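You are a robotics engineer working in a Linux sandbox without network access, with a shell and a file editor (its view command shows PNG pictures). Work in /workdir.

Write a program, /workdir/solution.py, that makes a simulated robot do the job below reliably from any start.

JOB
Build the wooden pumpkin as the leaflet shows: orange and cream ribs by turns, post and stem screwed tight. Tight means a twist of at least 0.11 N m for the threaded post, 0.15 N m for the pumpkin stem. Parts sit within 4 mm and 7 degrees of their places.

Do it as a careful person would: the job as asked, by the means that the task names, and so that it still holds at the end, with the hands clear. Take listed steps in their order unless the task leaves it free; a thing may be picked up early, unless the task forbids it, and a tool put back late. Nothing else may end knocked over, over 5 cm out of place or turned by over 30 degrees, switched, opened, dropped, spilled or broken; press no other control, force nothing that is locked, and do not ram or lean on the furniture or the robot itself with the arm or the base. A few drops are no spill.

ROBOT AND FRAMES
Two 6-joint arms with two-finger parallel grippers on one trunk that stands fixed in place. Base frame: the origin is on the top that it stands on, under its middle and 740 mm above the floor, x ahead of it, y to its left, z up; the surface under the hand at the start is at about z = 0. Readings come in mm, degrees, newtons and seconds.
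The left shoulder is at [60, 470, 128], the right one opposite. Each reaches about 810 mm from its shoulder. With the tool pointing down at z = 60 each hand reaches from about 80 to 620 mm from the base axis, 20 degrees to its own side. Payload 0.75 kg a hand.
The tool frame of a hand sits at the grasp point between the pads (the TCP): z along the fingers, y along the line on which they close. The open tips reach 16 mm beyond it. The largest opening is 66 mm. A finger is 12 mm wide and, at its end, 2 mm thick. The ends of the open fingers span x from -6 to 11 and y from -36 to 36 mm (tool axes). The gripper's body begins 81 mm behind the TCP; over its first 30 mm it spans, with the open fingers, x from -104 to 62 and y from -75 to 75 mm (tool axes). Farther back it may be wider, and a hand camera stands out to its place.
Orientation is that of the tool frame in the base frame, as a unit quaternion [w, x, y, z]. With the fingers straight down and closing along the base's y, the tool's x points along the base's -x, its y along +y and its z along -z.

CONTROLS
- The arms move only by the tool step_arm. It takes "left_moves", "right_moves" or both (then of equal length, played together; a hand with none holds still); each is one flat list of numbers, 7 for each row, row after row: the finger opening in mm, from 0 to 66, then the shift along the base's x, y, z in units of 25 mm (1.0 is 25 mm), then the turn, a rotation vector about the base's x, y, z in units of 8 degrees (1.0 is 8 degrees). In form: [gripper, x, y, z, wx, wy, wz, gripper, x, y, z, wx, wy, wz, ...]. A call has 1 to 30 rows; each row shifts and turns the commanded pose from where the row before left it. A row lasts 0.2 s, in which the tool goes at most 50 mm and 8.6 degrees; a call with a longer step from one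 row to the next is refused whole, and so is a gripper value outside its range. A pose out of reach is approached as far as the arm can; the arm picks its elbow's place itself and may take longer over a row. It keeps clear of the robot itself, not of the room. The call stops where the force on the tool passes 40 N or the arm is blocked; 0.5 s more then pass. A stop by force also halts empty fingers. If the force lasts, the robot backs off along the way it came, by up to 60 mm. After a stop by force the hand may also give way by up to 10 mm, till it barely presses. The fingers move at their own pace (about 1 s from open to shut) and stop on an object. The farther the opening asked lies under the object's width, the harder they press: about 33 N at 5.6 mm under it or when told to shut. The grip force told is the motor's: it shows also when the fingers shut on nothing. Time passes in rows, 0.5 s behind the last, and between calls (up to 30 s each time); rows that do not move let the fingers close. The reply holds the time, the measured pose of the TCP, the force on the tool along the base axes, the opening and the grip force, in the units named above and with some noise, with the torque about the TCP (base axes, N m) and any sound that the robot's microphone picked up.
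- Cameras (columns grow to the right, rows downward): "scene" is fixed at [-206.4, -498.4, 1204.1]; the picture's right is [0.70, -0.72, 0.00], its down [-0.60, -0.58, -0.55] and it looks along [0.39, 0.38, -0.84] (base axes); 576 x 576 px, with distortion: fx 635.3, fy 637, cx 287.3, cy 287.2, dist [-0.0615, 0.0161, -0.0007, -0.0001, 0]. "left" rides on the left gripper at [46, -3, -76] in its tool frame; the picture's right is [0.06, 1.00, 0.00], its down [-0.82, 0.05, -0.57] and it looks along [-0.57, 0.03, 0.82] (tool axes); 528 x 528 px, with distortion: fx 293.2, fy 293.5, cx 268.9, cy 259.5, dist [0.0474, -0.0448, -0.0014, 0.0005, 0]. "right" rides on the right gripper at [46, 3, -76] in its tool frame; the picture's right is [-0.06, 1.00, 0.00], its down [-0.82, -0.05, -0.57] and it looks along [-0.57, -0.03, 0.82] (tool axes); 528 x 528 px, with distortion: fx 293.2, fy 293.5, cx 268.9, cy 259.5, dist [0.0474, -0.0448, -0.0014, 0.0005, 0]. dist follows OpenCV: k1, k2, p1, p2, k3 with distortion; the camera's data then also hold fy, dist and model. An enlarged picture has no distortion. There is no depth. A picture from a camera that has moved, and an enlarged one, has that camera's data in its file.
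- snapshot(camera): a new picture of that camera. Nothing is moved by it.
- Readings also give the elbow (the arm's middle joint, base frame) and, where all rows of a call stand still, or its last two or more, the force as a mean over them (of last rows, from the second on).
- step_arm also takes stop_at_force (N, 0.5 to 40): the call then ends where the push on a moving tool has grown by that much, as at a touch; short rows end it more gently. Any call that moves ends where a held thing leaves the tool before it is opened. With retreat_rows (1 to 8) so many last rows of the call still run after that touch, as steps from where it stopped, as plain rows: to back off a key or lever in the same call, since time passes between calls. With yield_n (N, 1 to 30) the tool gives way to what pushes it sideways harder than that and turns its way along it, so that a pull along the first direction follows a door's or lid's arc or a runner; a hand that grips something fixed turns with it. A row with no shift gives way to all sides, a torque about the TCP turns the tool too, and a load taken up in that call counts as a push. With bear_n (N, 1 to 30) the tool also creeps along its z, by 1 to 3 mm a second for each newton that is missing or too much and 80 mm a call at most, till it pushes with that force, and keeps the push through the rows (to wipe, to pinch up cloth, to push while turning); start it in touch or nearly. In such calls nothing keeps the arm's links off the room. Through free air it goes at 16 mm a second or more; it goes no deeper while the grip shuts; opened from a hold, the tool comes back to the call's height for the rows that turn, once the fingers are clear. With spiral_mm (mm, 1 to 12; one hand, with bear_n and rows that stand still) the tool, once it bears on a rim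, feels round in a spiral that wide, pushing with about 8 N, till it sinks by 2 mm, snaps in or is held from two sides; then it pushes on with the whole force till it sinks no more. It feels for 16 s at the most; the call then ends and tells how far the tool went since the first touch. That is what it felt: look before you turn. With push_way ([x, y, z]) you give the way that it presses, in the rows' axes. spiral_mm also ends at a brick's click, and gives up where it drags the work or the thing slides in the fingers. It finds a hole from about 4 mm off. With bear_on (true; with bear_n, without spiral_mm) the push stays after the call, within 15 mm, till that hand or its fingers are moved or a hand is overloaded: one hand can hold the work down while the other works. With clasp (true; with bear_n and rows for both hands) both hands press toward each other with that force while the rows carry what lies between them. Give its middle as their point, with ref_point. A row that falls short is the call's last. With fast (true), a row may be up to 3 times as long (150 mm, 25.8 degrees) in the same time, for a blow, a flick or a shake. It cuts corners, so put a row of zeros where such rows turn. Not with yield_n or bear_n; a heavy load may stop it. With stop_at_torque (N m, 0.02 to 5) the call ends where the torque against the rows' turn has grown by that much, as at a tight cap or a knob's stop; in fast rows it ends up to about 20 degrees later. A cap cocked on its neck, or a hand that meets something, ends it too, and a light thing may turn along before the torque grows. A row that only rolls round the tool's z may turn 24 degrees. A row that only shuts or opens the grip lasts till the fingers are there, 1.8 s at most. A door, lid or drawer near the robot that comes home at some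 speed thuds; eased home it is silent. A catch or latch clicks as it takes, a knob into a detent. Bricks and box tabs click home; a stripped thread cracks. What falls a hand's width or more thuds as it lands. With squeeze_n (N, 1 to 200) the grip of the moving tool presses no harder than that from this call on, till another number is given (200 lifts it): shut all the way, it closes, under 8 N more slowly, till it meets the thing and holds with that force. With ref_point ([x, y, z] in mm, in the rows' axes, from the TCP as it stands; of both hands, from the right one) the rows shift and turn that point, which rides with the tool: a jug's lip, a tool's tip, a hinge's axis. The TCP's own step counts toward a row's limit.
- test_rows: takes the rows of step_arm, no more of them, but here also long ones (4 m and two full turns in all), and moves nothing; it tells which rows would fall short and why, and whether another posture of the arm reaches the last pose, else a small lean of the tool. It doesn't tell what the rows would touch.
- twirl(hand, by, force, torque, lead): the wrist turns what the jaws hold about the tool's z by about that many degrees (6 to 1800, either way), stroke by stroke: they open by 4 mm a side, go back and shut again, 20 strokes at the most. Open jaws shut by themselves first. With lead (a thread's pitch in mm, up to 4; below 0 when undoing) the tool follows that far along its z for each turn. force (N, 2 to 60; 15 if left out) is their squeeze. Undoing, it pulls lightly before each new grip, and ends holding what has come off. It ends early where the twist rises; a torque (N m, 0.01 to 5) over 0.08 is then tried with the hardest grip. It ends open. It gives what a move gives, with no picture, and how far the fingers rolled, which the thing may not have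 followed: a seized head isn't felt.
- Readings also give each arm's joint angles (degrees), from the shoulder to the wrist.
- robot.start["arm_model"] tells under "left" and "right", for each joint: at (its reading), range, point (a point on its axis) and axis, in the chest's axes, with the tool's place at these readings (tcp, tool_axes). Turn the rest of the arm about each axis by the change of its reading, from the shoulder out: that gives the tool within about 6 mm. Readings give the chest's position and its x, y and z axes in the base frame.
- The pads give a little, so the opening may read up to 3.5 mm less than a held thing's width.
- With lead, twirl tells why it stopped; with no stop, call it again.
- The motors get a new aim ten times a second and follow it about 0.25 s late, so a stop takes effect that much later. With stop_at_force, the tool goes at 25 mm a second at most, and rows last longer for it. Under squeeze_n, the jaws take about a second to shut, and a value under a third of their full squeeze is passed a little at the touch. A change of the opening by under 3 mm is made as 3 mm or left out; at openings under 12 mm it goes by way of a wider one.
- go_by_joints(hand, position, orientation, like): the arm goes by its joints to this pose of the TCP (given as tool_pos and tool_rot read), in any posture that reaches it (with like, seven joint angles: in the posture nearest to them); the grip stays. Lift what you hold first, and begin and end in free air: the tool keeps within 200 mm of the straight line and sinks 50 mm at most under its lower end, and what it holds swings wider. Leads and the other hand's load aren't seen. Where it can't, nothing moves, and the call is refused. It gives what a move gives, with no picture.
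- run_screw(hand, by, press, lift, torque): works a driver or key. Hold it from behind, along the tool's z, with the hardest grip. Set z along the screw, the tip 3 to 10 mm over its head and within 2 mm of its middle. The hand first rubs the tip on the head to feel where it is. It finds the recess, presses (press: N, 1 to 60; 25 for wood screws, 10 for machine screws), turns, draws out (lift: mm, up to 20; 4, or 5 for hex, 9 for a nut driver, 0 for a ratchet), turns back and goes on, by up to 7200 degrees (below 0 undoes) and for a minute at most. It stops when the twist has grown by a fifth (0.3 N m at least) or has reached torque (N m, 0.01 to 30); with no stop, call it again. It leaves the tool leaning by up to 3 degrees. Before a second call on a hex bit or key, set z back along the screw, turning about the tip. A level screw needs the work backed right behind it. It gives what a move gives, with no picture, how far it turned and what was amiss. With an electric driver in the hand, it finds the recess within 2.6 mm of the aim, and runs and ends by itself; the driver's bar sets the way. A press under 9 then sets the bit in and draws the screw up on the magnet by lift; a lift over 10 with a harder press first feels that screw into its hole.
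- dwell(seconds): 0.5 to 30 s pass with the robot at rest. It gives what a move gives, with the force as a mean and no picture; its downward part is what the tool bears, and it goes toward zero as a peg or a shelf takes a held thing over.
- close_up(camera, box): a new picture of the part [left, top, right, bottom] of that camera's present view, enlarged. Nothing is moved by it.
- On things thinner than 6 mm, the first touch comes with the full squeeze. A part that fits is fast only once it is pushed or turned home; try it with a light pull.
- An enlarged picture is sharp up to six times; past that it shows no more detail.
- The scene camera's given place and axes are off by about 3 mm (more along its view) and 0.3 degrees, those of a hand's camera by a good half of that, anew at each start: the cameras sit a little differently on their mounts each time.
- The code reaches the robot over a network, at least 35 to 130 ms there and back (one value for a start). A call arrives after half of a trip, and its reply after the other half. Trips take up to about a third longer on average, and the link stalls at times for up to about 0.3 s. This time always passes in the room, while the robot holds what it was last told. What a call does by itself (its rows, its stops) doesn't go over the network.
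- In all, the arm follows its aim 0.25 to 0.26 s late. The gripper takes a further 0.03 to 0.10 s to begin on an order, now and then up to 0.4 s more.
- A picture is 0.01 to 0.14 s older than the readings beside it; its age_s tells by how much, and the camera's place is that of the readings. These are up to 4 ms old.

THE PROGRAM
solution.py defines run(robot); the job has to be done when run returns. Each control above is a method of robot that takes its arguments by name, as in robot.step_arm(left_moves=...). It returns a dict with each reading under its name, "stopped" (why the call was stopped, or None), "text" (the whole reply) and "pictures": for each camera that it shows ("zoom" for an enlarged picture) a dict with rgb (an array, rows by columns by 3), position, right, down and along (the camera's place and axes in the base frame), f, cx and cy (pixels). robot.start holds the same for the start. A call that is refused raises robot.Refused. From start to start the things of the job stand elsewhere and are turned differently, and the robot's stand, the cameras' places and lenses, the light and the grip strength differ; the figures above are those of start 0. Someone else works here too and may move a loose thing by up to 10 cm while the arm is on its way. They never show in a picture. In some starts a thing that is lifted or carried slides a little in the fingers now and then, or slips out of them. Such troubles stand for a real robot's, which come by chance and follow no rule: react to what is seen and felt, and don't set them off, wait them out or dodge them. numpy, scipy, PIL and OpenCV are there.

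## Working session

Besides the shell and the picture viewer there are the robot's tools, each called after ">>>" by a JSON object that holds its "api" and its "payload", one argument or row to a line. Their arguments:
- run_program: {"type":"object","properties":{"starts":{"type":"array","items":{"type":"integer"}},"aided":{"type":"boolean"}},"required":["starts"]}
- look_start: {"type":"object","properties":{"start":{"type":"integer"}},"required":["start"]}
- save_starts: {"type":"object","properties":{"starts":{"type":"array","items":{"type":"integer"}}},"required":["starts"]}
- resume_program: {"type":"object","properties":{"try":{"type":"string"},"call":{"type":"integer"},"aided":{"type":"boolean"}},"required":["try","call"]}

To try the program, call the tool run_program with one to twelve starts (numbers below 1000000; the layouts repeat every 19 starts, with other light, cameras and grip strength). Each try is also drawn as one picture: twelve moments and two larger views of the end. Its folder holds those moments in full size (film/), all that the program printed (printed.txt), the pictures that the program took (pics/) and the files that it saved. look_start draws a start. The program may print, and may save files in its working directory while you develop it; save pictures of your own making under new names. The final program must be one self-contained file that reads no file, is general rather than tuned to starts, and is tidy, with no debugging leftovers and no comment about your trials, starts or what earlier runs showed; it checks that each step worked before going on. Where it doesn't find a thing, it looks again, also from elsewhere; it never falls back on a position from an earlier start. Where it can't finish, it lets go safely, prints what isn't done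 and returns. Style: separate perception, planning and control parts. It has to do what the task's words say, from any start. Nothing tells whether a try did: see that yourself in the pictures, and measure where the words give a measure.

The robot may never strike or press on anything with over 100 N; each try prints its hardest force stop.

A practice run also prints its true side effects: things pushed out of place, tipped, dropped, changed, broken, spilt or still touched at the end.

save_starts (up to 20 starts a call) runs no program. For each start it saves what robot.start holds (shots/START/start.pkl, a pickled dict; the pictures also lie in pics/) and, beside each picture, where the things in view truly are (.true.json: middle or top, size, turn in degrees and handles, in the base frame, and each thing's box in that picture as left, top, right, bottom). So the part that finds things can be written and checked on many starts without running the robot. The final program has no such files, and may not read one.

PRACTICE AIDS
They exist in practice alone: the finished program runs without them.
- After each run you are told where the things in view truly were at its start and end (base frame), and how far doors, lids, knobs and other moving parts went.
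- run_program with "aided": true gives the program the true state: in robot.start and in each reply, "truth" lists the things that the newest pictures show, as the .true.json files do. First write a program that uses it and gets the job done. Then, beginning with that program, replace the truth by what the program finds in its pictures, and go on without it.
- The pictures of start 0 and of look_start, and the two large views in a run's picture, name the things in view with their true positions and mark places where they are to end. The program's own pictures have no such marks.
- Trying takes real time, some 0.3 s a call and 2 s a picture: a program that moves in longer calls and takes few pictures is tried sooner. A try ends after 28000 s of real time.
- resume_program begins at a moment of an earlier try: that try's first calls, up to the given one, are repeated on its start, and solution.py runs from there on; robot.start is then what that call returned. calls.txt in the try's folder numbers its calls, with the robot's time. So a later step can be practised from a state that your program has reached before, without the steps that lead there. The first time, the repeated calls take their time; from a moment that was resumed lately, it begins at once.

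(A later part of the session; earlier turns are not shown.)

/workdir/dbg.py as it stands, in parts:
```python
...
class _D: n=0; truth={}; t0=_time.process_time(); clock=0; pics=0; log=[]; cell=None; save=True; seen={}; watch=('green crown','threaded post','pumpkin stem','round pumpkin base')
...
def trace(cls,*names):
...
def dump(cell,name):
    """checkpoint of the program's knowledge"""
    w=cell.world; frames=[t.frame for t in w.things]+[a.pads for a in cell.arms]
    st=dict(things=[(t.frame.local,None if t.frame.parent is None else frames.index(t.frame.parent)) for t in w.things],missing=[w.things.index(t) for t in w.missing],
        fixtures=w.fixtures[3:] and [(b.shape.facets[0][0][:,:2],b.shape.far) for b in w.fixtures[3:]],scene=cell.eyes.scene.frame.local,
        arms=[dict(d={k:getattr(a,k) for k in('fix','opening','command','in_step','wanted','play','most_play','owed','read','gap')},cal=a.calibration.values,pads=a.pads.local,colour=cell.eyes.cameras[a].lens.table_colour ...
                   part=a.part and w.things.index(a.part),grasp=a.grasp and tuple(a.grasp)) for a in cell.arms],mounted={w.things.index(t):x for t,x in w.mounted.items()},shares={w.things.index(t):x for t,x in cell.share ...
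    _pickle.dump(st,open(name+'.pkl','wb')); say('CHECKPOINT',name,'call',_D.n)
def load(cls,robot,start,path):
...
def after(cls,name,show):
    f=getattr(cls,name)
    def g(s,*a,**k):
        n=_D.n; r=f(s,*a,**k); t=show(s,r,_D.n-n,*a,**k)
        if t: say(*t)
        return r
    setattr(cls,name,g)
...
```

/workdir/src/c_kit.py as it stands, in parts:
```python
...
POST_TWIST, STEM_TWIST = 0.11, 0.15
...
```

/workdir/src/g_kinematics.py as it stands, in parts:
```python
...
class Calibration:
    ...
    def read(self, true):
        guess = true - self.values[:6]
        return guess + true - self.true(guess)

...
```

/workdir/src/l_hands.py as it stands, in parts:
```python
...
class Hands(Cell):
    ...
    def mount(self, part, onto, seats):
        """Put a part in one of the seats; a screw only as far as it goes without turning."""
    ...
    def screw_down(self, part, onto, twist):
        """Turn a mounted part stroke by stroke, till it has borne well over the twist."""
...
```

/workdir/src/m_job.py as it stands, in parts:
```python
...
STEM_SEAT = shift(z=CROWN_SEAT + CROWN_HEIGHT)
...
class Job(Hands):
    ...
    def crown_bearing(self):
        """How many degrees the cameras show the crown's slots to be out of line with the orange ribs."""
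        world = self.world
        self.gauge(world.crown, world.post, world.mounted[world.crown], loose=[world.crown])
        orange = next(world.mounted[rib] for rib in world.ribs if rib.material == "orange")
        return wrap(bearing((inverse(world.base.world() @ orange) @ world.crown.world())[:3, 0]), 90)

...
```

```bash
cd /workdir && cat src/h_planning.py src/g_kinematics.py; cat dbg.py x10.py x11.py mk.sh rep.sh
```

```text
# =====================================================================================
# Planning: clear paths, viewpoints and grasps
# =====================================================================================

OPEN, FINGERTIPS = 66.0, (0, 0, 16)
LEVERS = np.array([8.0, 8.0, 7.0, 3.5, 4.5, 2.0])
UPPER_ARM = np.array([(0, 0, z, 42) for z in (70, 120, 170, 220, 265)] + [(25, 0, 295, 42)], float)
FOREARM = np.array([(0, 0, 0, 46), (0, 0, 50, 42), (0, 0, 100, 36), (0, 0, 145, 36), (0, 0, 190, 40),
                    (0, 0, 240, 46), (0, 0, 295, 50)], float)
PALM = np.array([(0, 0, -170, 42), (-8, 0, -122, 36), (49, 0, -81, 18), (-58, 0, -124, 25),
                 *((-89, y, -113, 27) for y in (-10, 10)),
                 *((x, y, -88, 21) for x in (-15, 13) for y in (-63, -38, -13, 13, 38, 63))], float)
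FINGER = np.array([(side * (6 + 0.33 * depth - radius), radius, 16 - depth, radius)
                   for depth, radius in ((1.5, 1.5), (6, 2.2), (11, 3.2), (17, 4.4), (24, 5.8), (33, 7.6), (44, 9.8),
                                         (57, 12.4), (75, 16)) for side in (-1, 0, 1)])


def hand_balls(opening):
    """The gripper as balls (x, y, z, radius) in the tool frame."""
    finger = FINGER + [0, opening / 2, 0, 0]
    return np.r_[PALM, finger, finger * [1, -1, 1, 1]]


def placed(balls, places):
    """The balls in each of these poses."""
    middles = balls[:, :3] @ np.swapaxes(places[..., :3, :3], -1, -2) + places[..., None, :3, 3]
    return np.concatenate([middles, np.broadcast_to(balls[:, 3:], middles.shape[:-1] + (1,))], -1)


def arm_balls(chain, joints, opening):
    links = chain.links(joints)
    return np.concatenate([placed(UPPER_ARM, links[..., 1, :, :]), placed(FOREARM, links[..., 2, :, :]),
                           placed(hand_balls(opening), links[..., 5, :, :])], -2)


def gaps(balls, others):
    """The least gap between each set of balls and the other set, or the other sets one by one."""
    squares = ((balls[..., :3] ** 2).sum(-1)[..., None] + (others[..., :3] ** 2).sum(-1)[..., None, :]
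               - 2 * balls[..., :3] @ np.swapaxes(others[..., :3], -1, -2))
    return (np.sqrt(np.maximum(squares, 0)) - balls[..., 3:] - others[..., None, :, 3]).min((-1, -2))


def travel_length(joints):
    """About how far the hand goes when the joints change by so much."""
    return length(joints * LEVERS)


def between(start, goal, step):
    count = int(travel_length(goal - start) / step) + 2
    return start + np.linspace(0, 1, count)[:, None] * (goal - start)


class Space:
    """The room that an arm has among some bodies and the other arm's balls, with the points of its load."""
    FAR, MARGIN = 40.0, 22.0
    TABLE_WIDTH, TABLE_DEPTH, SIDE_HEIGHT, FLOOR = 590.0, 740.0, 230.0, -4.0

    def __init__(self, chain, opening, bodies, others, load=np.zeros((0, 3))):
        self.chain, self.opening, self.others = chain, opening, others
        self.load = np.c_[load, np.ones(len(load))]
        self.bodies = [(body.shape, inverse(body.world()), carry(body.world(), body.shape.middle)) for body in bodies]

    def clearance(self, joints):
        joints = np.atleast_2d(joints)
        balls = np.concatenate([arm_balls(self.chain, joints, self.opening), placed(self.load, self.chain.tool(joints))], 1)
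        upper, balls = balls[:, :len(UPPER_ARM)], balls[:, len(UPPER_ARM):]
        x, y, z, radius = np.moveaxis(balls, -1, 0)
        sides = np.maximum(self.TABLE_WIDTH - np.abs(y), z - self.SIDE_HEIGHT)
        room = np.minimum(np.min([z - self.FLOOR, self.TABLE_DEPTH - x, sides], 0) - radius, self.FAR)
        for shape, into, middle in self.bodies:
            near = length(balls[..., :3] - middle) - radius - shape.radius < room
            if near.any():
                room[near] = np.minimum(room[near], shape.distance(carry(into, balls[near, :3])) - radius[near])
        room = np.minimum(room.min(1), gaps(balls[:, len(FOREARM):], upper))
        return np.minimum(room, gaps(balls, self.others)) if len(self.others) else room

    def path(self, start, goal, random):
        """Postures from start to goal that keep clear, less so near cramped ends; None if none are found."""
        ends = np.array([start, goal])
        end_room = self.clearance(ends) - 2

        def clear(one, other):
            for joints in (between(one, other, 45.0), between(one, other, 8.0)):
                need = (end_room + 0.12 * travel_length(joints[:, None] - ends)).min(1)
                if (self.clearance(joints) < np.minimum(need, self.MARGIN)).any():
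                    return False
            return True

        corners = [start, goal] if clear(start, goal) else self._explore(start, goal, clear, random)
        if corners is None:
            return None
        for _ in range(30 if len(corners) > 2 else 0):
            dense = [joints for pair in zip(corners, corners[1:]) for joints in between(*pair, 60.0)[:-1]] + [goal]
            one, other = sorted(random.integers(len(dense), size=2))
            if other > one + 1 and clear(dense[one], dense[other]):
                corners = dense[:one + 1] + dense[other:]
        return np.concatenate([between(*pair, 4.0)[:-1] for pair in zip(corners, corners[1:])] + [[goal]])

    def _explore(self, start, goal, clear, random):
        """Grow trees of clear moves from both ends till they meet."""
        trees = [[(start, None)], [(goal, None)]]

        def nearest(tree, joints):
            return tree[np.argmin(travel_length(np.array([node[0] for node in tree]) - joints))]

        def branch(node):
            return [] if node is None else [node[0]] + branch(node[1])

        for count in range(900):
            tree, other = trees[count % 2], trees[1 - count % 2]
            aim = tree[random.integers(len(tree))][0] + random.normal(size=6) * random.choice([15, 50, 120]) / LEVERS
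            aim = np.clip(aim + random.random() * np.array([0, -14, 5, 0, 9, 0]), self.chain.low, self.chain.high)
            parent = nearest(tree, aim)
            if clear(parent[0], aim):
                tree.append((aim, parent))
                meeting = nearest(other, aim)
                if clear(aim, meeting[0]):
                    corners = branch(tree[-1])[::-1] + branch(meeting)
                    return corners[::-1] if count % 2 else corners
        return None


def straight(chain, start, goal):
    """Postures that take the tool along the straight line between two poses."""
    twist = to_twist(inverse(start) @ goal)
    parts = np.linspace(0, 1, int(length(twist) / 2) + 2)
    return chain.solve(np.array([start @ from_twist(part * twist) for part in parts]))


def strain(chain, joints):
    """A cost that grows toward the joints' limits and is infinite beyond them."""
    room = chain.room(joints)
    return np.where(room < 0, np.inf, (np.maximum(18 - room, 0) / 10) ** 2)


def viewpoints(chain, mount, target, distances, elevations, rolls=(0,)):
    """The postures in which the hand's camera has the target just beyond the open fingers, and the tool's poses."""
    tools = np.array([
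        shift(*target) @ turn(z=heading) @ turn(y=90 + elevation) @ turn(z=roll) @ shift(z=-distance) @ turn(y=12)
        @ shift(*-mount[:3, 3]) for heading in range(0, 360, 15) for elevation in elevations
        for distance in distances for roll in rolls])
    joints = chain.solve(tools)
    reached = chain.room(joints) > 3
    return joints[reached], tools[reached]


def opening_for(grasp):
    return min(OPEN, grasp.width + 20)


Hold = namedtuple("Hold", "cost grasp place joints")
BACK_OFF = shift(z=-42)


def holds(chain, kind, grasps, places, rise):
    """For each grasp, the ways that an arm can hold a part at one of the places, come there and lift it; best first."""
    places = np.array([place @ spin for place in places for spin in kind.turns])
    tools = places[None] @ np.array([grasp.place for grasp in grasps])[:, None]
    joints = chain.solve(np.array([tools, tools @ BACK_OFF, shift(z=rise) @ tools]))
    costs = strain(chain, joints).mean(0) + (joints[0, ..., 5] / 130) ** 2 + (joints[0, ..., 3] / 100) ** 2
    costs[np.abs(joints - joints[0]).max((0, -1)) > 45] = np.inf
    return [[Hold(costs[g, p], grasp, places[p], joints[:, g, p]) for p in np.argsort(costs[g]) if costs[g, p] < np.inf]
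            for g, grasp in enumerate(grasps)]


def clear_hold(choices, chain, bodies, least=2.5):
    """The best of some holds, all with one grasp, in which the hand touches nothing; a close call costs more."""
    if not choices:
        return None
    space = Space(chain, opening_for(choices[0].grasp), bodies, ())
    room = space.clearance(np.concatenate([hold.joints[:2] for hold in choices])).reshape(-1, 2).min(1)
    return min((hold._replace(cost=hold.cost + max(0, 9 - gap) / 4) for hold, gap in zip(choices, room) if gap > least),
               key=first, default=None)


def leave_room(given, taken):
    """Whether two hands can hold a part by these grasps, come there and leave."""
    hands = [placed(hand_balls(opening_for(grasp)), np.array([grasp.place, grasp.place @ BACK_OFF])).reshape(-1, 4)
             for grasp in (given, taken)]
    return gaps(*hands) > 3


def meetings(giver, given, taker, taken, random):
    """Postures in which two arms hold one part by the grasps `given` and `taken`, and drawn back; best first."""
    places = np.tile(np.eye(4), (6000, 1, 1))
    places[:, :3, :3] = Rotation.random(len(places), random_state=random).as_matrix()
    places[:, :3, 3] = random.uniform((260, -120, 260), (430, 120, 380), (len(places), 3))
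    places = places @ inverse(taken.place)
    giving, taking = (chain.solve(np.array([places @ grasp.place, places @ grasp.place @ BACK_OFF @ BACK_OFF]))
                      for chain, grasp in ((giver, given), (taker, taken)))
    costs = sum(strain(chain, joints).sum(0) + (joints[0, :, 3:] ** 2 / [100 ** 2, 200 ** 2, 130 ** 2]).sum(1)
                + np.where(np.abs(joints[1] - joints[0]).max(1) > 45, np.inf, 0)
                for chain, joints in ((giver, giving), (taker, taking)))
    return [(giving[:, k], taking[:, k]) for k in np.argsort(costs)[:60] if costs[k] < np.inf]


def parking_postures(chain, eye, count=3):
    """Raised postures that hide little of the table from an eye; each shows most of what the ones before hide."""
    postures = np.array([(chain.outward * swing, lean, 68 - lean, 0, 100, 0)
                         for swing in (0, 25, 45, 62) for lean in (-40, -15, 5)], float)
    points = np.concatenate([ground_spots((330, 0), (230, 460), 25) + height * UP for height in (0, 120)])
    weights = 1 + 4 * (length(points[:, :2] - (240, -30)) < 150)
    hidden = np.array([Blockers(balls=arm_balls(chain, joints, OPEN)).hide(points, eye) for joints in postures])
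    chosen, unseen = [], np.ones(len(points), bool)
    for _ in range(count):
        costs = hidden @ (weights * (unseen + 0.05)) + 3 * np.abs(np.abs(postures[:, 0]) - 25) / 25
        chosen.append(next(k for k in np.argsort(costs) if k not in chosen))
        unseen &= hidden[chosen[-1]]
    return postures[chosen]


# =====================================================================================
# Planning: the arm's kinematics
# =====================================================================================

def spins(axis, angles):
    """Poses that turn by these angles about y (axis 1) or z (axis 2)."""
    a, b = (axis + 1) % 3, (axis + 2) % 3
    result = np.zeros(np.shape(angles) + (4, 4))
    result[..., axis, axis] = result[..., 3, 3] = 1
    result[..., a, a] = result[..., b, b] = np.cos(angles * DEG)
    result[..., b, a] = np.sin(angles * DEG)
    result[..., a, b] = -result[..., b, a]
    return result


class Chain:
    """Waist, shoulder, elbow and a three-joint wrist. The methods take one posture or pose, or many."""
    AXES = (2, 1, 1, 2, 1, 2)
    MOST_SWING, LEAST_BEND, LEAST_WRIST_BEND = 74.5, 20.0, 20.0

    def __init__(self, model, chest):
        used = [k for k, axis in enumerate(model["axis"]) if any(axis)]
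        points = np.array(model["point"])[used] + chest
        self.shoulder, self.foot = points[1], np.eye(4)
        waist, lean = bearing(points[4] - points[1]), model["at"][1]
        self.upper = (points[2] - points[1]) @ (turn(z=waist) @ turn(y=lean))[:3, :3] * [1, 0, 1]
        self.fore, self.palm = length(points[4] - points[2]), length(model["tcp"] + chest - points[4])
        self.steps = [shift(*self.shoulder), np.eye(4), shift(*self.upper), shift(z=self.fore), np.eye(4),
                      shift(z=self.palm)]
        self.outward = np.sign(self.shoulder[1])
        self.low, self.high = (np.array(model["range"])[used] + [4, -4]).T
        self.low[0], self.high[0] = -self.MOST_SWING, self.MOST_SWING
        self.low[2], self.low[4] = self.LEAST_BEND, self.LEAST_WRIST_BEND

    def links(self, joints):
        """The poses of the six links; the last one is the tool's."""
        result, link = [], self.foot
        for axis, step, angles in zip(self.AXES, self.steps, np.moveaxis(np.asarray(joints, float), -1, 0)):
            link = link @ step @ spins(axis, angles)
            result.append(link)
        return np.stack(result, -3)

    def tool(self, joints):
        return self.links(joints)[..., 5, :, :]

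    def solve(self, tools):
        """The joints for poses of the tool, with the elbow up. Poses out of reach give a stretched arm."""
        tools = inverse(self.foot) @ tools
        wrist = tools[..., :3, 3] - self.palm * tools[..., :3, 2] - self.shoulder
        upper, crook, span = length(self.upper), np.arctan2(self.upper[0], self.upper[2]), length(wrist)
        bend = np.arccos(np.clip((span ** 2 - upper ** 2 - self.fore ** 2) / (2 * upper * self.fore), -1, 1))
        lean = (np.arctan2(length(wrist[..., :2]), wrist[..., 2])
                - np.arctan2(self.fore * np.sin(bend), upper + self.fore * np.cos(bend)))
        waist = np.arctan2(wrist[..., 1], wrist[..., 0])
        rest = np.swapaxes(spins(2, waist / DEG) @ spins(1, (lean + bend) / DEG), -1, -2) @ tools
        return np.stack([waist, lean - crook, bend + crook, np.arctan2(rest[..., 1, 2], rest[..., 0, 2]),
                         np.arccos(np.clip(rest[..., 2, 2], -1, 1)),
                         np.arctan2(rest[..., 2, 1], -rest[..., 2, 0])], -1) / DEG

    def room(self, joints):
        """How many degrees the nearest joint is from its limit."""
        return np.minimum(joints - self.low, self.high - joints).min(-1)

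    def axes(self, links):
        return np.stack([links[..., k, :3, axis] for k, axis in enumerate(self.AXES)], -2)

    def loads(self, joints):
        """The torque of the arm's weight on each joint, in N m."""
        links = self.links(joints)
        places, result = links[..., :3, 3], 0
        gripper = (places[..., 4, :] + places[..., 5, :]) / 2
        for place, weight, bearers in ((places[..., 2, :], 8, 2), (places[..., 4, :], 6, 3), (gripper, 8, 5)):
            moments = np.cross(place[..., None, :] - places, -weight * UP / 1000)
            result = result + (moments * self.axes(links)).sum(-1) * (np.arange(6) < bearers)
        return result


class Calibration:
    """How an arm truly is: its joints' offsets, their give under load, its camera's mount and the place of its foot."""
    SPREAD = np.array([1e-3, 0.5, 0.5, 3, 3, 3] + [1e-3, 0.025, 0.03, 0.25, 0.25, 1e-3] + [1.7] * 3 + [0.17] * 3
                      + [9, 5, 2.5, 0.2, 0.5, 0.9])

    def __init__(self, nominal, mount):
        self.chain, self.given_mount, self.sightings = copy.copy(nominal), mount, []
        self.adopt(np.zeros(len(self.SPREAD)))

    def adopt(self, values):
        self.values, self.mount = values, self.given_mount @ from_twist(values[12:18])
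        self.chain.foot = shift(*self.chain.shoulder) @ from_twist(values[18:]) @ shift(*-self.chain.shoulder)

    def true(self, read):
        return read + self.values[:6] + self.values[6:12] * self.chain.loads(read)

    def read(self, true):
        guess = true - self.values[:6]
        return guess + true - self.true(guess)

    def learn(self, read, camera, covariance):
        """Fit the arm to all the poses in which its camera has been seen, this one included."""
        weight = np.linalg.inv(np.linalg.cholesky(covariance + np.diag([0.3] * 3 + [0.1] * 3) ** 2))
        self.sightings.append((read, inverse(camera), weight))

        def misfits(values):
            self.adopt(values * self.SPREAD)
            return np.concatenate([values] + [weight @ to_twist(back @ self.chain.tool(self.true(read)) @ self.mount)
                                              for read, back, weight in self.sightings])

        misfits(least_squares(misfits, self.values / self.SPREAD, loss="soft_l1", f_scale=2.5, max_nfev=12).x)



# ---- development aids ----
import time as _time, pickle as _pickle, os as _os, traceback as _tb
np.set_printoptions(linewidth=220, suppress=True, precision=2)
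class _D: n=0; truth={}; t0=_time.process_time(); clock=0; pics=0; log=[]; cell=None; save=True; seen={}; watch=('green crown','threaded post','pumpkin stem','round pumpkin base')
def say(*a): print(f"[{_D.n:3d} {_D.clock:5.0f}s cpu{_time.process_time()-_D.t0:4.0f}]", *a, flush=True)
class Spy:
    def __init__(s, robot): s.r=robot; s.start=robot.start; s.Refused=robot.Refused; s._truth(robot.start)
    def _truth(s, r):
        t=r.get('truth')
        if t:
            _D.truth=t['things'] if isinstance(t,dict) else t
            for x in _D.truth:
                if x['name'] in _D.watch:
                    now=(*np.round(x['centre']).astype(int).tolist(),round(x['yaw']),round(x['tilt']))
                    if _D.seen.get(x['name'])!=now: _D.seen[x['name']]=now; say('      TRUE',x['name'],now)
    def __getattr__(s, name):
        def call(**k):
            r=getattr(s.r,name)(**k); _D.n+=1; _D.clock=r.get('clock',_D.clock); s._truth(r); _D.last=r
            if 'right_ft_torque' in r: _D.move=r
            if r.get('stopped'): say('STOPPED',name,r['stopped'])
            for a in r:
                if a not in('stopped','text','truth','pictures','taken','clock') and not a.startswith(('left_','right_','chest')) and 'joints allow' not in a and 'times;' not in a: say('NOTE',name,a,':',r[a])
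            return r
        return call
def _overlay(fit,view,size=528):
    im=view.rgb.copy(); 
    for c in fit.contours:
        if c.view is not view: continue
        uv=view.project(c.points,c.body.world())
        for p,o in zip(uv,c.hits()): cv2.circle(im,tuple(np.round(p*16).astype(int)),14,(0,255,0) if o else (255,0,255),-1,cv2.LINE_AA,4)
    return cv2.resize(im,(size,size),interpolation=cv2.INTER_AREA)
_Fit=Fit
class Fit(_Fit):
    def __init__(s,views,bodies,slacks,blockers,reach=6.0):
        _Fit.__init__(s,views,bodies,slacks,blockers,reach)
        names={}
        if _D.cell:
            names={t.frame:t.name for t in _D.cell.world.things}
            for a in _D.cell.arms: names[a.tool]=a.side; names[a.pads]='pads'
        _D.pics+=1; tag=f'f{_D.n:04d}_{_D.pics}'
        big=[(names.get(f,'cam'),c) for f,c in zip(s.frames,s.changes) if np.abs(c).max()>0.6]
        say('  fit',tag,' '.join(f"{names.get(b.frame,'?').split()[-1]}:"+'/'.join(f'{s.support(b,view=v):.2f}' for v in views) for b in bodies if b.material),'|',' '.join(f'{n}{np.round(c,1)}' for n,c in big))
        if _D.save: cv2.imwrite(tag+'.jpg',np.hstack([_overlay(s,v) for v in views])[...,::-1],[cv2.IMWRITE_JPEG_QUALITY,88])
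_cell_init=Cell.__init__
def _ci(s,robot): _D.cell=s; _cell_init(s,robot)
Cell.__init__=_ci
def trace(cls,*names):
    for name in names:
        def wrap_(f,name=name):
            def g(s,*a,**k):
                say(name,*[getattr(x,'name',getattr(x,'side','')) for x in (s,*a) if hasattr(x,'name') or hasattr(x,'side')])
                try: return f(s,*a,**k)
                except Trouble as e: say('TROUBLE in',name,':',e); raise
            return g
        setattr(cls,name,wrap_(getattr(cls,name)))
def truth(*words):
    for t in _D.truth:
        if any(w in t['name'] for w in words): say('  truth',t['name'],t['centre'],'yaw',t['yaw'],'tilt',t['tilt'],t['foot_top_z'])
def show_world(cell):
    for t in cell.world.things:
        if t.frame.parent is None: say('  world',t.name,t.world()[:3,3],round(bearing(t.world()[:,0]),1),'MISSING' if t in cell.world.missing else '')
_learn=Calibration.learn
def _le(s,*a):
    _learn(s,*a); say('  calib',np.array([length(w@to_twist(b@s.chain.tool(s.true(r))@s.mount)) for r,b,w in s.sightings]),s.values[[1,2,3,4,5,18,19,20,21,22,23]])
Calibration.learn=_le
def dump(cell,name):
    """checkpoint of the program's knowledge"""
    w=cell.world; frames=[t.frame for t in w.things]+[a.pads for a in cell.arms]
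    st=dict(things=[(t.frame.local,None if t.frame.parent is None else frames.index(t.frame.parent)) for t in w.things],missing=[w.things.index(t) for t in w.missing],
        fixtures=w.fixtures[3:] and [(b.shape.facets[0][0][:,:2],b.shape.far) for b in w.fixtures[3:]],scene=cell.eyes.scene.frame.local,
        arms=[dict(d={k:getattr(a,k) for k in('fix','opening','command','in_step','wanted','play','most_play','owed','read','gap')},cal=a.calibration.values,pads=a.pads.local,colour=cell.eyes.cameras[a].lens.table_colour,
                   part=a.part and w.things.index(a.part),grasp=a.grasp and tuple(a.grasp)) for a in cell.arms],mounted={w.things.index(t):x for t,x in w.mounted.items()},shares={w.things.index(t):x for t,x in cell.shares.items()})
    _pickle.dump(st,open(name+'.pkl','wb')); say('CHECKPOINT',name,'call',_D.n)
def load(cls,robot,start,path):
    spy=Spy(robot); spy.start=_pickle.load(open(f'/workdir/shots/{start}/start.pkl','rb')); cell=cls(spy); st=_pickle.load(open(path,'rb'))
    w=cell.world; frames=[t.frame for t in w.things]+[a.pads for a in cell.arms]
    for t,(l,p) in zip(w.things,st['things']): t.frame.local=l; t.frame.parent=None if p is None else frames[p]
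    w.missing=[w.things[k] for k in st['missing']]
    for o,h in st['fixtures']: w.add_leaflet(o)
    cell.eyes.scene.frame.local=st['scene']; w.mounted={w.things[k]:x for k,x in st['mounted'].items()}; cell.shares={w.things[k]:x for k,x in st['shares'].items()}
    for a,d in zip(cell.arms,st['arms']):
        a.__dict__.update(d['d']); a.calibration.adopt(np.r_[d['cal'],np.zeros(24-len(d['cal']))]); a.pads.local=d['pads']; cell.eyes.cameras[a].lens.table_colour=d['colour']
        a.part=None if d['part'] is None else w.things[d['part']]; a.grasp=d['grasp'] and Grasp(*d['grasp']); a.refresh()
    return cell
_creep=Arm.creep; _D.creeps=[]
def _cr(s,step,point=(0,0,0),free=False):
    c0,r0,p0=s.command,s.read,carry(s.tool.world(),point); _creep(s,step,point,free)
    _D.creeps.append((_D.n,s.side,free,c0,r0,s.command,s.read,np.array(step,float),carry(s.tool.world(),point)-p0,s.most_play))
    if len(_D.creeps)%20==0: _pickle.dump(_D.creeps,open('creeps.pkl','wb'))
Arm.creep=_cr
def after(cls,name,show):
    f=getattr(cls,name)
    def g(s,*a,**k):
        n=_D.n; r=f(s,*a,**k); t=show(s,r,_D.n-n,*a,**k)
        if t: say(*t)
        return r
    setattr(cls,name,g)
def _rel(part,onto,seat): return to_twist(inverse(onto.world()@seat)@part.world())
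after(Hands,'gauge',lambda s,sup,n,part,onto,seat,loose=():('   gauge',s.offset(part,onto,seat),_rel(part,onto,seat)[3:],f'sup {sup:.2f}',*[to_twist(a.pads.local) for a in s.arms if a.part]))
after(Hands,'press_in',lambda s,r,n,arm,*a:('   pressed',round(r,1),'calls',n,arm.force,arm.most_play))
after(Hands,'off_seat',lambda s,r,n,part,onto,seat:('   OFFSEAT',part.name,r))
after(Job,'crown_bearing',lambda s,r,n:('   CROWN',round(r,1)))
after(Planner,'route',lambda s,r,n,part,*a:('   ROUTE',part.name,[(l.arm.side,round(float(l.cost),1),np.round(l.grasp.place[:3,3]).tolist(),round(180-tilt(l.grasp.place))) for l in r]))
after(Eyes,'confirm',lambda s,r,n,cam,t,p:('   confirm',cam.name,t.name,r,t.world()[:3,3],round(tilt(t.world()))))
after(Hands,'stroke',lambda s,r,n,arm,fr,goal,snug:('   stroke',round(r,3),'friction',round(fr,3),'calls',n,'gap',arm.gap))
after(Arm,'take',lambda s,r,n,*a:('   took',s.gap,_D.move[s.side+'_finger_force']))
trace(Hands,'pick','hover','release','screw_down')
trace(Hands,'pick','hover','release','screw_down','hand_over','swivel','withdraw')
trace(Job,'recover','take_stock')
def run(robot):
    job=Job(Spy(robot)); steps=job.steps(); _D.save=False
    try:
        while steps and job.persist(steps[0][1]):
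            dump(job,'s%02d'%(15-len(steps))); steps.pop(0); _D.save=True
        if steps: job.give_up(); print("NOT DONE: "+", ".join(n for n,_ in steps))
        else: print("BUILT")
    except Exception: print(_tb.format_exc()[-1200:])
    print('.'*2000)
trace(Hands,'pick','hover','release','screw_down','hand_over','swivel','withdraw','watch','reach_for')
trace(Job,'recover','take_stock','park','travel')
_play=Arm._play
def _pl(s,rows):
    r=_play(s,rows)
    if _D.snap and (len(rows)>2 or _D.snap>1): s.robot.snapshot(camera='scene')
    return r
Arm._play=_pl; _D.snap=0
def run(robot):
    job=load(Job,robot,7,'/workdir/runs/033_start7/s09.pkl'); w=job.world
    try:
        job.fit_crown(); _D.snap=1
        job.mount(w.stem,w.post,[STEM_SEAT]); job.crown_bearing(); _D.snap=0
        job.screw_down(w.stem,w.post,STEM_TWIST); job.crown_bearing()
        job.swivel(w.crown,10); job.crown_bearing()
    except Exception: print(_tb.format_exc()[-1200:])
    print('.'*2000)
#!/bin/bash
# build an experiment: library files + script
cat "$@" > /workdir/solution.py
#!/bin/bash
# short report of runs: rep.sh 033
for d in runs/$1_*; do echo "== $d: $(grep -c CHECKPOINT $d/printed.txt) steps; $(grep -E '^(BUILT|NOT DONE)' $d/printed.txt | cut -c1-80)"; grep -E "^Trouble|Traceback|Error|STOPPED|NOTE|CROWN|hand_over|swivel" $d/printed.txt | cut -c1-200 | head -${2:-14}; done
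```

```bash
cd /workdir && ls runs/033_start10 | head -20; grep -n "screw_down" runs/033_start10/printed.txt | head; awk '/screw_down stem/{f=1} f' runs/033_start10/printed.txt | cut -c1-190 | head -70
```

```text
calls.txt
creeps.pkl
f0060_46.jpg
f0060_47.jpg
f0063_48.jpg
f0081_49.jpg
f0087_50.jpg
f0092_51.jpg
f0105_52.jpg
f0111_53.jpg
f0114_54.jpg
f0117_55.jpg
f0137_56.jpg
f0165_57.jpg
f0189_58.jpg
f0211_59.jpg
f0238_60.jpg
f0257_61.jpg
f0259_62.jpg
f0262_63.jpg
96:[111   199s cpu  29] screw_down post base
97:[111   199s cpu  29] screw_down post base
387:[970  1182s cpu  71] screw_down stem post
388:[970  1182s cpu  71] screw_down stem post
407:[1124  1371s cpu  75] TROUBLE in screw_down : the right arm stopped: stopped in row 1 (right hand): the held thing left the tool; the commanded pose is now the measured one
408:[1124  1371s cpu  75] TROUBLE in screw_down : the right arm stopped: stopped in row 1 (right hand): the held thing left the tool; the commanded pose is now the measured one
423:[1133  1382s cpu  76] screw_down stem post
424:[1133  1382s cpu  76] screw_down stem post
431:[1168  1426s cpu  78] TROUBLE in screw_down : the right arm stopped: stopped in row 3 (right hand): the held thing left the tool; the commanded pose is now the measured one
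432:[1168  1426s cpu  78] TROUBLE in screw_down : the right arm stopped: stopped in row 3 (right hand): the held thing left the tool; the commanded pose is now the measured one
[970  1182s cpu  71] screw_down stem post
[970  1182s cpu  71] screw_down stem post
[974  1198s cpu  71]   fit f0974_144 base:0.48 rib:0.74 rib:0.83 rib:0.84 rib:0.85 rib:0.64 rib:0.61 rib:0.78 rib:0.91 post:0.69 crown:0.87 stem:0.85 | base[-0.9 -0.1 -0.   0.  -0.  -0.4] or
[976  1202s cpu  71]   fit f0976_145 base:0.81 rib:0.65 rib:0.87 rib:0.65 rib:0.72 rib:0.86 rib:0.90 rib:0.66 rib:0.86 post:0.00 crown:0.87 stem:0.68 | base[-1.3 -0.1 -0.   0.  -0.   0.1] or
[997  1222s cpu  72]   fit f0997_146 stem:0.62/0.79 base:0.60/0.64 rib:0.92/0.69 rib:0.88/0.60 rib:0.86/0.89 rib:0.92/0.65 rib:0.85/0.85 rib:0.59/0.85 rib:0.89/0.81 rib:0.91/0.74 post:0.85/0
[997  1222s cpu  72]    gauge [ 0.35  0.47 -5.66] [-1.2   0.83  0.01] sup 0.80
[1020  1249s cpu  72]    stroke 0.063 friction 0.117 calls 16 gap 22.7
[1024  1254s cpu  73]   fit f1024_147 stem:0.69/0.71 base:0.60/0.64 rib:0.92/0.70 rib:0.85/0.62 rib:0.88/0.90 rib:0.90/0.68 rib:0.84/0.84 rib:0.62/0.87 rib:0.89/0.81 rib:0.91/0.78 post:0.83/
[1024  1254s cpu  73]    gauge [-0.09  0.65 -7.12] [ 0.82 -0.28  0.01] sup 0.75
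[1049  1283s cpu  73]    stroke 0.058 friction 0.117 calls 17 gap 22.9
[1054  1289s cpu  74]   fit f1054_148 stem:0.77/0.78 base:0.60/0.69 rib:0.91/0.70 rib:0.87/0.52 rib:0.84/0.89 rib:0.90/0.67 rib:0.83/0.83 rib:0.63/0.82 rib:0.89/0.83 rib:0.92/0.77 post:0.86/
[1054  1289s cpu  74]    gauge [-0.02  0.63 -8.53] [-0.16  0.62  0.01] sup 0.82
[1074  1313s cpu  74]    stroke 0.053 friction 0.117 calls 16 gap 22.4
[1079  1319s cpu  74]   fit f1079_149 stem:0.62/0.81 base:0.60/0.64 rib:0.91/0.71 rib:0.85/0.66 rib:0.86/0.90 rib:0.89/0.68 rib:0.85/0.83 rib:0.59/0.85 rib:0.90/0.79 rib:0.91/0.82 post:0.79/
[1079  1319s cpu  74]    gauge [ 0.23  0.61 -9.25] [-0.64  1.17  0.01] sup 0.81
[1098  1342s cpu  74]    stroke 0.059 friction 0.117 calls 17 gap 22.3
[1102  1347s cpu  75]   fit f1102_150 stem:0.44/0.85 base:0.60/0.65 rib:0.91/0.71 rib:0.87/0.59 rib:0.86/0.91 rib:0.89/0.68 rib:0.87/0.83 rib:0.56/0.70 rib:0.90/0.81 rib:0.87/0.79 post:0.83/
[1102  1347s cpu  75]    gauge [ 0.37  0.59 -9.34] [-2.44  1.86  0.03] sup 0.80
[1124  1371s cpu  75] STOPPED step_arm stopped in row 1 (right hand): the held thing left the tool; the commanded pose is now the measured one
[1124  1371s cpu  75] NOTE step_arm stopped in row 1 (right hand) : the held thing left the tool; the commanded pose is now the measured one
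[1124  1371s cpu  75] TROUBLE in screw_down : the right arm stopped: stopped in row 1 (right hand): the held thing left the tool; the commanded pose is now the measured one
[1124  1371s cpu  75] TROUBLE in screw_down : the right arm stopped: stopped in row 1 (right hand): the held thing left the tool; the commanded pose is now the measured one
Trouble: the right arm stopped: stopped in row 1 (right hand): the held thing left the tool; the commanded pose is now the measured one.
[1124  1371s cpu  75] recover
[1124  1371s cpu  75] withdraw left
[1124  1371s cpu  75] withdraw right
[1129  1382s cpu  75] take_stock
[1130  1382s cpu  76]   fit f1130_151 base:0.91 rib:0.92 rib:0.91 rib:0.91 rib:0.93 rib:0.85 rib:0.83 rib:0.89 rib:0.92 post:0.77 crown:0.90 stem:0.92 | orange rib[ 0.8  0.1 -1.7  0.3  0.7 -
[1130  1382s cpu  76]    confirm scene base True [235.92 -37.5   24.  ] 0
[1131  1382s cpu  76]   fit f1131_152 rack:0.68 | long rack[-1.5  1.7 -0.  -0.  -0.   0.1]
[1131  1382s cpu  76]    confirm scene long rack True [399.97 328.29  -0.  ] 0
[1132  1382s cpu  76]   fit f1132_153 rack:0.52 | short rack[-4.9 -6.6 -0.  -0.   0.  -0.3]
[1132  1382s cpu  76]    confirm scene short rack True [ 446.6  -393.65   -0.  ] 0
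[1133  1382s cpu  76]   fit f1133_154 crown:0.90 base:0.65 rib:0.92 rib:0.83 rib:0.88 rib:0.87 rib:0.86 rib:0.83 rib:0.91 rib:0.93 post:0.79 stem:0.84 | crown[ 3.3 -2.7 -3.2 -1.2 -0.4 -2.5] 
[1133  1382s cpu  76]    gauge [  2.9   -3.09 -26.66] [-0.97 -0.61 -2.32] sup 0.90
[1133  1382s cpu  76]    CROWN 1.7
[1133  1382s cpu  76] screw_down stem post
[1133  1382s cpu  76] screw_down stem post
[1135  1390s cpu  76]   fit f1135_155 base:0.14 rib:0.83 rib:0.76 rib:0.82 rib:0.85 rib:0.67 rib:0.64 rib:0.76 rib:0.47 post:0.44 crown:0.22 stem:0.82 | base[ 0.1  1.8 -0.  -0.  -0.  -0. ] o
[1138  1396s cpu  77]   fit f1138_156 base:0.83 rib:0.67 rib:0.88 rib:0.65 rib:0.72 rib:0.87 rib:0.90 rib:0.68 rib:0.31 post:0.00 crown:0.75 stem:0.79 | base[ 0.2 -2.4 -0.   0.   0.   0.2] o
[1159  1415s cpu  77]   fit f1159_157 stem:0.68/0.75 base:0.64/0.71 rib:0.90/0.71 rib:0.88/0.68 rib:0.87/0.90 rib:0.93/0.67 rib:0.86/0.85 rib:0.60/0.86 rib:0.89/0.82 rib:0.91/0.81 post:0.77/
[1159  1415s cpu  78]    gauge [  1.85  -1.27 -11.18] [-0.95  1.08  0.  ] sup 0.77
[1168  1426s cpu  78] STOPPED step_arm stopped in row 3 (right hand): the held thing left the tool; the commanded pose is now the measured one
[1168  1426s cpu  78] NOTE step_arm stopped in row 3 (right hand) : the held thing left the tool; the commanded pose is now the measured one
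[1168  1426s cpu  78] TROUBLE in screw_down : the right arm stopped: stopped in row 3 (right hand): the held thing left the tool; the commanded pose is now the measured one
[1168  1426s cpu  78] TROUBLE in screw_down : the right arm stopped: stopped in row 3 (right hand): the held thing left the tool; the commanded pose is now the measured one
Trouble: the right arm stopped: stopped in row 3 (right hand): the held thing left the tool; the commanded pose is now the measured one.
[1168  1426s cpu  78] recover
[1168  1426s cpu  78] withdraw left
[1168  1426s cpu  78] withdraw right
[1173  1439s cpu  78] take_stock
[1174  1439s cpu  78]   fit f1174_158 base:0.91 rib:0.94 rib:0.92 rib:0.91 rib:0.93 rib:0.88 rib:0.85 rib:0.90 rib:0.91 post:0.75 crown:0.88 stem:0.92 | base[-0.3 -5.2 -0.   0.   0.  -2.5] o
[1174  1439s cpu  78]    confirm scene base True [237.68 -42.16  24.  ] 0
[1175  1439s cpu  78]   fit f1175_159 rack:0.68 | 
[1175  1439s cpu  78]    confirm scene long rack True [400.27 328.01  -0.  ] 0
[1176  1439s cpu  78]   fit f1176_160 rack:0.52 | short rack[-0.7  0.3 -0.  -0.   0.   0. ]
[1176  1439s cpu  78]    confirm scene short rack True [ 447.05 -394.26   -0.  ] 0
[1177  1439s cpu  78]   fit f1177_161 crown:0.88 base:0.64 rib:0.93 rib:0.84 rib:0.84 rib:0.92 rib:0.88 rib:0.84 rib:0.89 rib:0.90 post:0.80 stem:0.91 | crown[ 4.  -2.6 -3.7 -0.7 -0.7 -3.7] 
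[1177  1439s cpu  78]    gauge [  4.59  -5.07 -28.39] [-1.1  -0.73 -6.76] sup 0.88
[1177  1439s cpu  78]    CROWN -2.8
[1177  1439s cpu  78] screw_down stem post
[1177  1439s cpu  78] screw_down stem post
[1179  1445s cpu  79]   fit f1179_162 base:0.73 rib:0.63 rib:0.79 rib:0.89 rib:0.82 rib:0.92 rib:0.86 rib:0.72 rib:0.74 post:0.41 crown:0.12 stem:0.76 | orange rib[-0.  -0.  -0.   0.  -0.7 -
[1182  1449s cpu  79]   fit f1182_163 base:0.81 rib:0.78 rib:0.88 rib:0.52 rib:0.75 rib:0.87 rib:0.90 rib:0.58 rib:0.84 post:0.00 crown:0.11 stem:0.73 | base[-0.4  0.6 -0.   0.   0.   0.1] c
[1204  1470s cpu  80]   fit f1204_164 stem:0.81/0.70 base:0.64/0.71 rib:0.92/0.71 rib:0.87/0.78 rib:0.89/0.91 rib:0.93/0.68 rib:0.87/0.84 rib:0.64/0.63 rib:0.88/0.83 rib:0.90/0.84 post:0.76/
[1204  1470s cpu  80]    gauge [  4.44  -5.49 -13.6 ] [ 3.23  1.69 -0.01] sup 0.77
[1213  1480s cpu  80] STOPPED step_arm stopped in row 1 (right hand): the held thing left the tool; the commanded pose is now the measured one
[1213  1480s cpu  80] NOTE step_arm stopped in row 1 (right hand) : the held thing left the tool; the commanded pose is now the measured one
[1213  1480s cpu  80] TROUBLE in screw_down : the right arm stopped: stopped in row 1 (right hand): the held thing left the tool; the commanded pose is now the measured one
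[1213  1480s cpu  80] TROUBLE in screw_down : the right arm stopped: stopped in row 1 (right hand): the held thing left the tool; the commanded pose is now the measured one
```

```bash
cd /workdir && sed -n '1085,1128p' runs/033_start10/calls.txt | cut -c1-220; grep -h "stroke" runs/03[23]_*/printed.txt | cut -c1-100 | awk '{printf "%s/%s/%s ", $(NF-6), $(NF-4), $(NF-2)} END{print ""}'
```

```text
1085 1326.7 s step_arm
1086 1327.8 s step_arm
1087 1329.0 s step_arm
1088 1330.2 s step_arm
1089 1331.4 s step_arm
1090 1332.7 s step_arm
1091 1334.1 s step_arm
1092 1335.2 s step_arm
1093 1336.4 s step_arm
1094 1337.6 s step_arm
1095 1338.8 s step_arm
1096 1340.0 s step_arm
1097 1341.2 s step_arm
1098 1341.9 s step_arm
1099 1343.1 s step_arm
1100 1347.1 s step_arm
1101 1347.2 s close_up
1102 1347.3 s close_up
1103 1348.8 s step_arm
1104 1349.8 s step_arm
1105 1350.8 s step_arm
1106 1351.8 s step_arm
1107 1352.8 s step_arm
1108 1354.0 s step_arm
1109 1355.0 s step_arm
1110 1356.2 s step_arm
1111 1357.3 s step_arm
1112 1358.6 s step_arm
1113 1359.8 s step_arm
1114 1361.0 s step_arm
1115 1362.2 s step_arm
1116 1363.3 s step_arm
1117 1364.5 s step_arm
1118 1365.7 s step_arm
1119 1366.6 s step_arm
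1120 1367.4 s step_arm
1121 1368.2 s step_arm
1122 1369.1 s step_arm
1123 1370.2 s step_arm
1124 1371.2 s step_arm
1125 1372.2 s step_arm
1126 1374.0 s step_arm
1127 1375.2 s step_arm
1128 1376.0 s go_by_joints
0.035/0.11/17 0.046/0.11/16 0.025/0.11/17 0.03/0.11/16 0.16/0.11/11 0.18/0.11/2 0.057/0.086/16 0.055/0.086/17 0.06/0.086/17 0.06/0.086/16 0.262/0.086/11 0.24/0.1/4 0.07/0.106/17 0.051/0.106/17 0.073/0.106/16 0.053/0.106/16 0.199/0.106/10 0.034/0.126/17 0.04/0.126/16 0.034/0.126/16 0.035/0.126/16 0.183/0.126/10 0.063/0.117/16 0.058/0.117/17 0.053/0.117/16 0.059/0.117/17 0.038/0.117/16 0.04/0.117/16 0.033/0.117/17 0.064/0.117/18 0.188/0.117/9 0.059/0.087/17 0.053/0.087/16 0.053/0.087/17 0.051/0.087/16 0.193/0.087/11 0.073/0.093/18 0.052/0.093/17 0.056/0.093/17 0.057/0.093/17 0.227/0.093/10 0.227/0.102/5 0.177/0.095/4 0.237/0.095/7 0.168/0.106/4 0.229/0.106/5 0.219/0.097/5 0.218/0.097/6 0.238/0.097/2 0.233/0.121/3 0.247/0.094/6 0.237/0.1/3 0.254/0.1/3 0.28/0.09/3 0.043/0.127/16 0.029/0.127/17 0.048/0.127/16 0.038/0.127/17 0.213/0.127/9 0.03/0.139/16 0.034/0.139/16 0.021/0.139/17 0.043/0.139/16 0.236/0.139/12 0.069/0.107/17 0.066/0.107/16 0.074/0.107/20 0.071/0.107/18 0.213/0.107/9 0.049/0.115/17 0.035/0.115/16 0.071/0.115/18 0.065/0.115/17 0.264/0.115/12 
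```

```bash
cd /workdir && grep CHECKPOINT runs/033_start10/printed.txt | tail -3; cat > x13.py <<'EOF'
trace(Hands,'pick','hover','release','screw_down','hand_over','swivel','withdraw')
def _tr(n): 
    return next(((t['yaw'],t['centre'][2]) for t in _D.truth if t['name']==n),None)
after(Arm,'roll',lambda s,r,n,*a,**k:('     roll',round(s.command[5],1),round(s.read[5],1),'tq',round(r,3),'gap',s.gap,'F',_D.move[s.side+'_finger_force'],s.force,[_tr(n) for n in _D.watch]) if s.opening==0 else None)
_D.watch=('green crown','threaded post','pumpkin stem','round pumpkin base')
def run(robot):
    job=load(Job,robot,10,'/workdir/runs/033_start10/s10.pkl'); w=job.world
    try:
        job.mount(w.stem,w.post,[STEM_SEAT]); job.crown_bearing(); dump(job,'stem')
        job.screw_down(w.stem,w.post,STEM_TWIST); job.crown_bearing()
    except Exception: print(_tb.format_exc()[-600:])
    print('.'*2000)
EOF
./mk.sh src/[a-y]_*.py dbg.py x13.py
```

```text
[763   956s cpu  56] CHECKPOINT s08 call 763
[833  1029s cpu  61] CHECKPOINT s09 call 833
[904  1113s cpu  65] CHECKPOINT s10 call 904
```

>>> {"api": "resume_program", "payload": {
  "try": "033_start10",
  "call": 904,
  "aided": true
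}}

```text
start 10: the program ran to its end; ended at 1369 s after 225 calls; force stops 0; side effects: none; picture: runs/036_start10/film.png
truly, at the start (base frame, mm): round pumpkin base middle [249.0, -43.0, 19.0], turned -65.0 degrees; orange rib middle [366.0, 402.0, 78.0], turned -144.0 degrees; cream rib middle [418.0, 331.0, 78.0], turned -144.0 degrees; orange rib middle [392.0, 367.0, 78.0], turned -144.0 degrees; cream rib middle [477.0, -382.0, 78.0], turned 153.0 degrees; orange rib middle [497.0, -343.0, 78.0], turned 153.0 degrees; cream rib middle [444.0, 295.0, 78.0], turned -144.0 degrees; orange rib middle [458.0, -421.0, 78.0], turned 153.0 degrees; cream rib middle [438.0, -461.0, 78.0], turned 153.0 degrees; green crown middle [170.0, 175.0, 11.0], turned -90.0 degrees; wooden leaf middle [177.0, -318.0, 43.0], turned -143.0 degrees; wooden leaf middle [203.0, -353.0, 43.0], turned -143.0 degrees; threaded post middle [464.0, 256.0, 81.0], turned 126.0 degrees; pumpkin stem middle [349.0, -212.0, 22.0], turned 97.0 degrees; long rib rack middle [412.0, 327.0, 11.0], turned -54.0 degrees; leaf block middle [209.0, -322.0, 11.0], turned -53.0 degrees
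truly, at the end (base frame, mm): round pumpkin base middle [249.0, -44.0, 19.0], turned -66.0 degrees; orange rib middle [272.0, 15.0, 80.0], turned 70.0 degrees; cream rib middle [223.0, 14.0, 80.0], turned 115.0 degrees; orange rib middle [190.0, -21.0, 80.0], turned 159.0 degrees; cream rib middle [276.0, -102.0, 80.0], turned -66.0 degrees; orange rib middle [308.0, -68.0, 80.0], turned -21.0 degrees; cream rib middle [307.0, -18.0, 80.0], turned 24.0 degrees; orange rib middle [227.0, -103.0, 80.0], turned -111.0 degrees; cream rib middle [192.0, -70.0, 80.0], turned -156.0 degrees; green crown middle [250.0, -44.0, 153.0], turned -21.0 degrees; wooden leaf middle [177.0, -318.0, 43.0], turned -143.0 degrees; wooden leaf middle [203.0, -353.0, 43.0], turned -143.0 degrees; threaded post middle [249.0, -44.0, 99.0], turned 56.0 degrees; pumpkin stem middle [249.0, -44.0, 186.0], turned 66.0 degrees; leaf block middle [209.0, -322.0, 11.0], turned -53.0 degrees; long rib rack middle [412.0, 327.0, 11.0], turned -54.0 degrees
   fit f0225_18 crown:0.83/0.88 base:0.64/0.81 rib:0.90/0.80 rib:0.88/0.75 rib:0.90/0.87 rib:0.89/0.90 rib:0.86/0.87 rib:0.81/0.76 rib:0.90/0.79 rib:0.91/0.89 post:0.75/0.00 stem:0.68/0.77 | crown[-0.1 -0.   0.2 -0.6  0.7 -3.7] orange rib[-0.2  0.1  0.1  1.9  0.5 -0. ] cream rib[-0.   0.   0.1  0.1 -0.7 -0. ] stem[-0.   0.   0.3 -0.2  0.6  0. ] cam[ 0.  -0.   1.2 -0.   0.   0. ]
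[225  1368s cpu  10]    gauge [  0.13   0.3  -24.25] [ 0.06  0.13 -6.45] sup 0.89
[225  1368s cpu  10]    CROWN -2.5
................................................................................................................................................................................................................................................................................................................................................................................................................................................................................................................................................................................................................................................................................................................................................................................................................................................................................................................................................................................................................................................................................................................................................................................................................................................................................................................................................................................................................................................................................................................................................................................................................................................................................................................................................................................................................................................................................................................................................................................................................................................................................
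```

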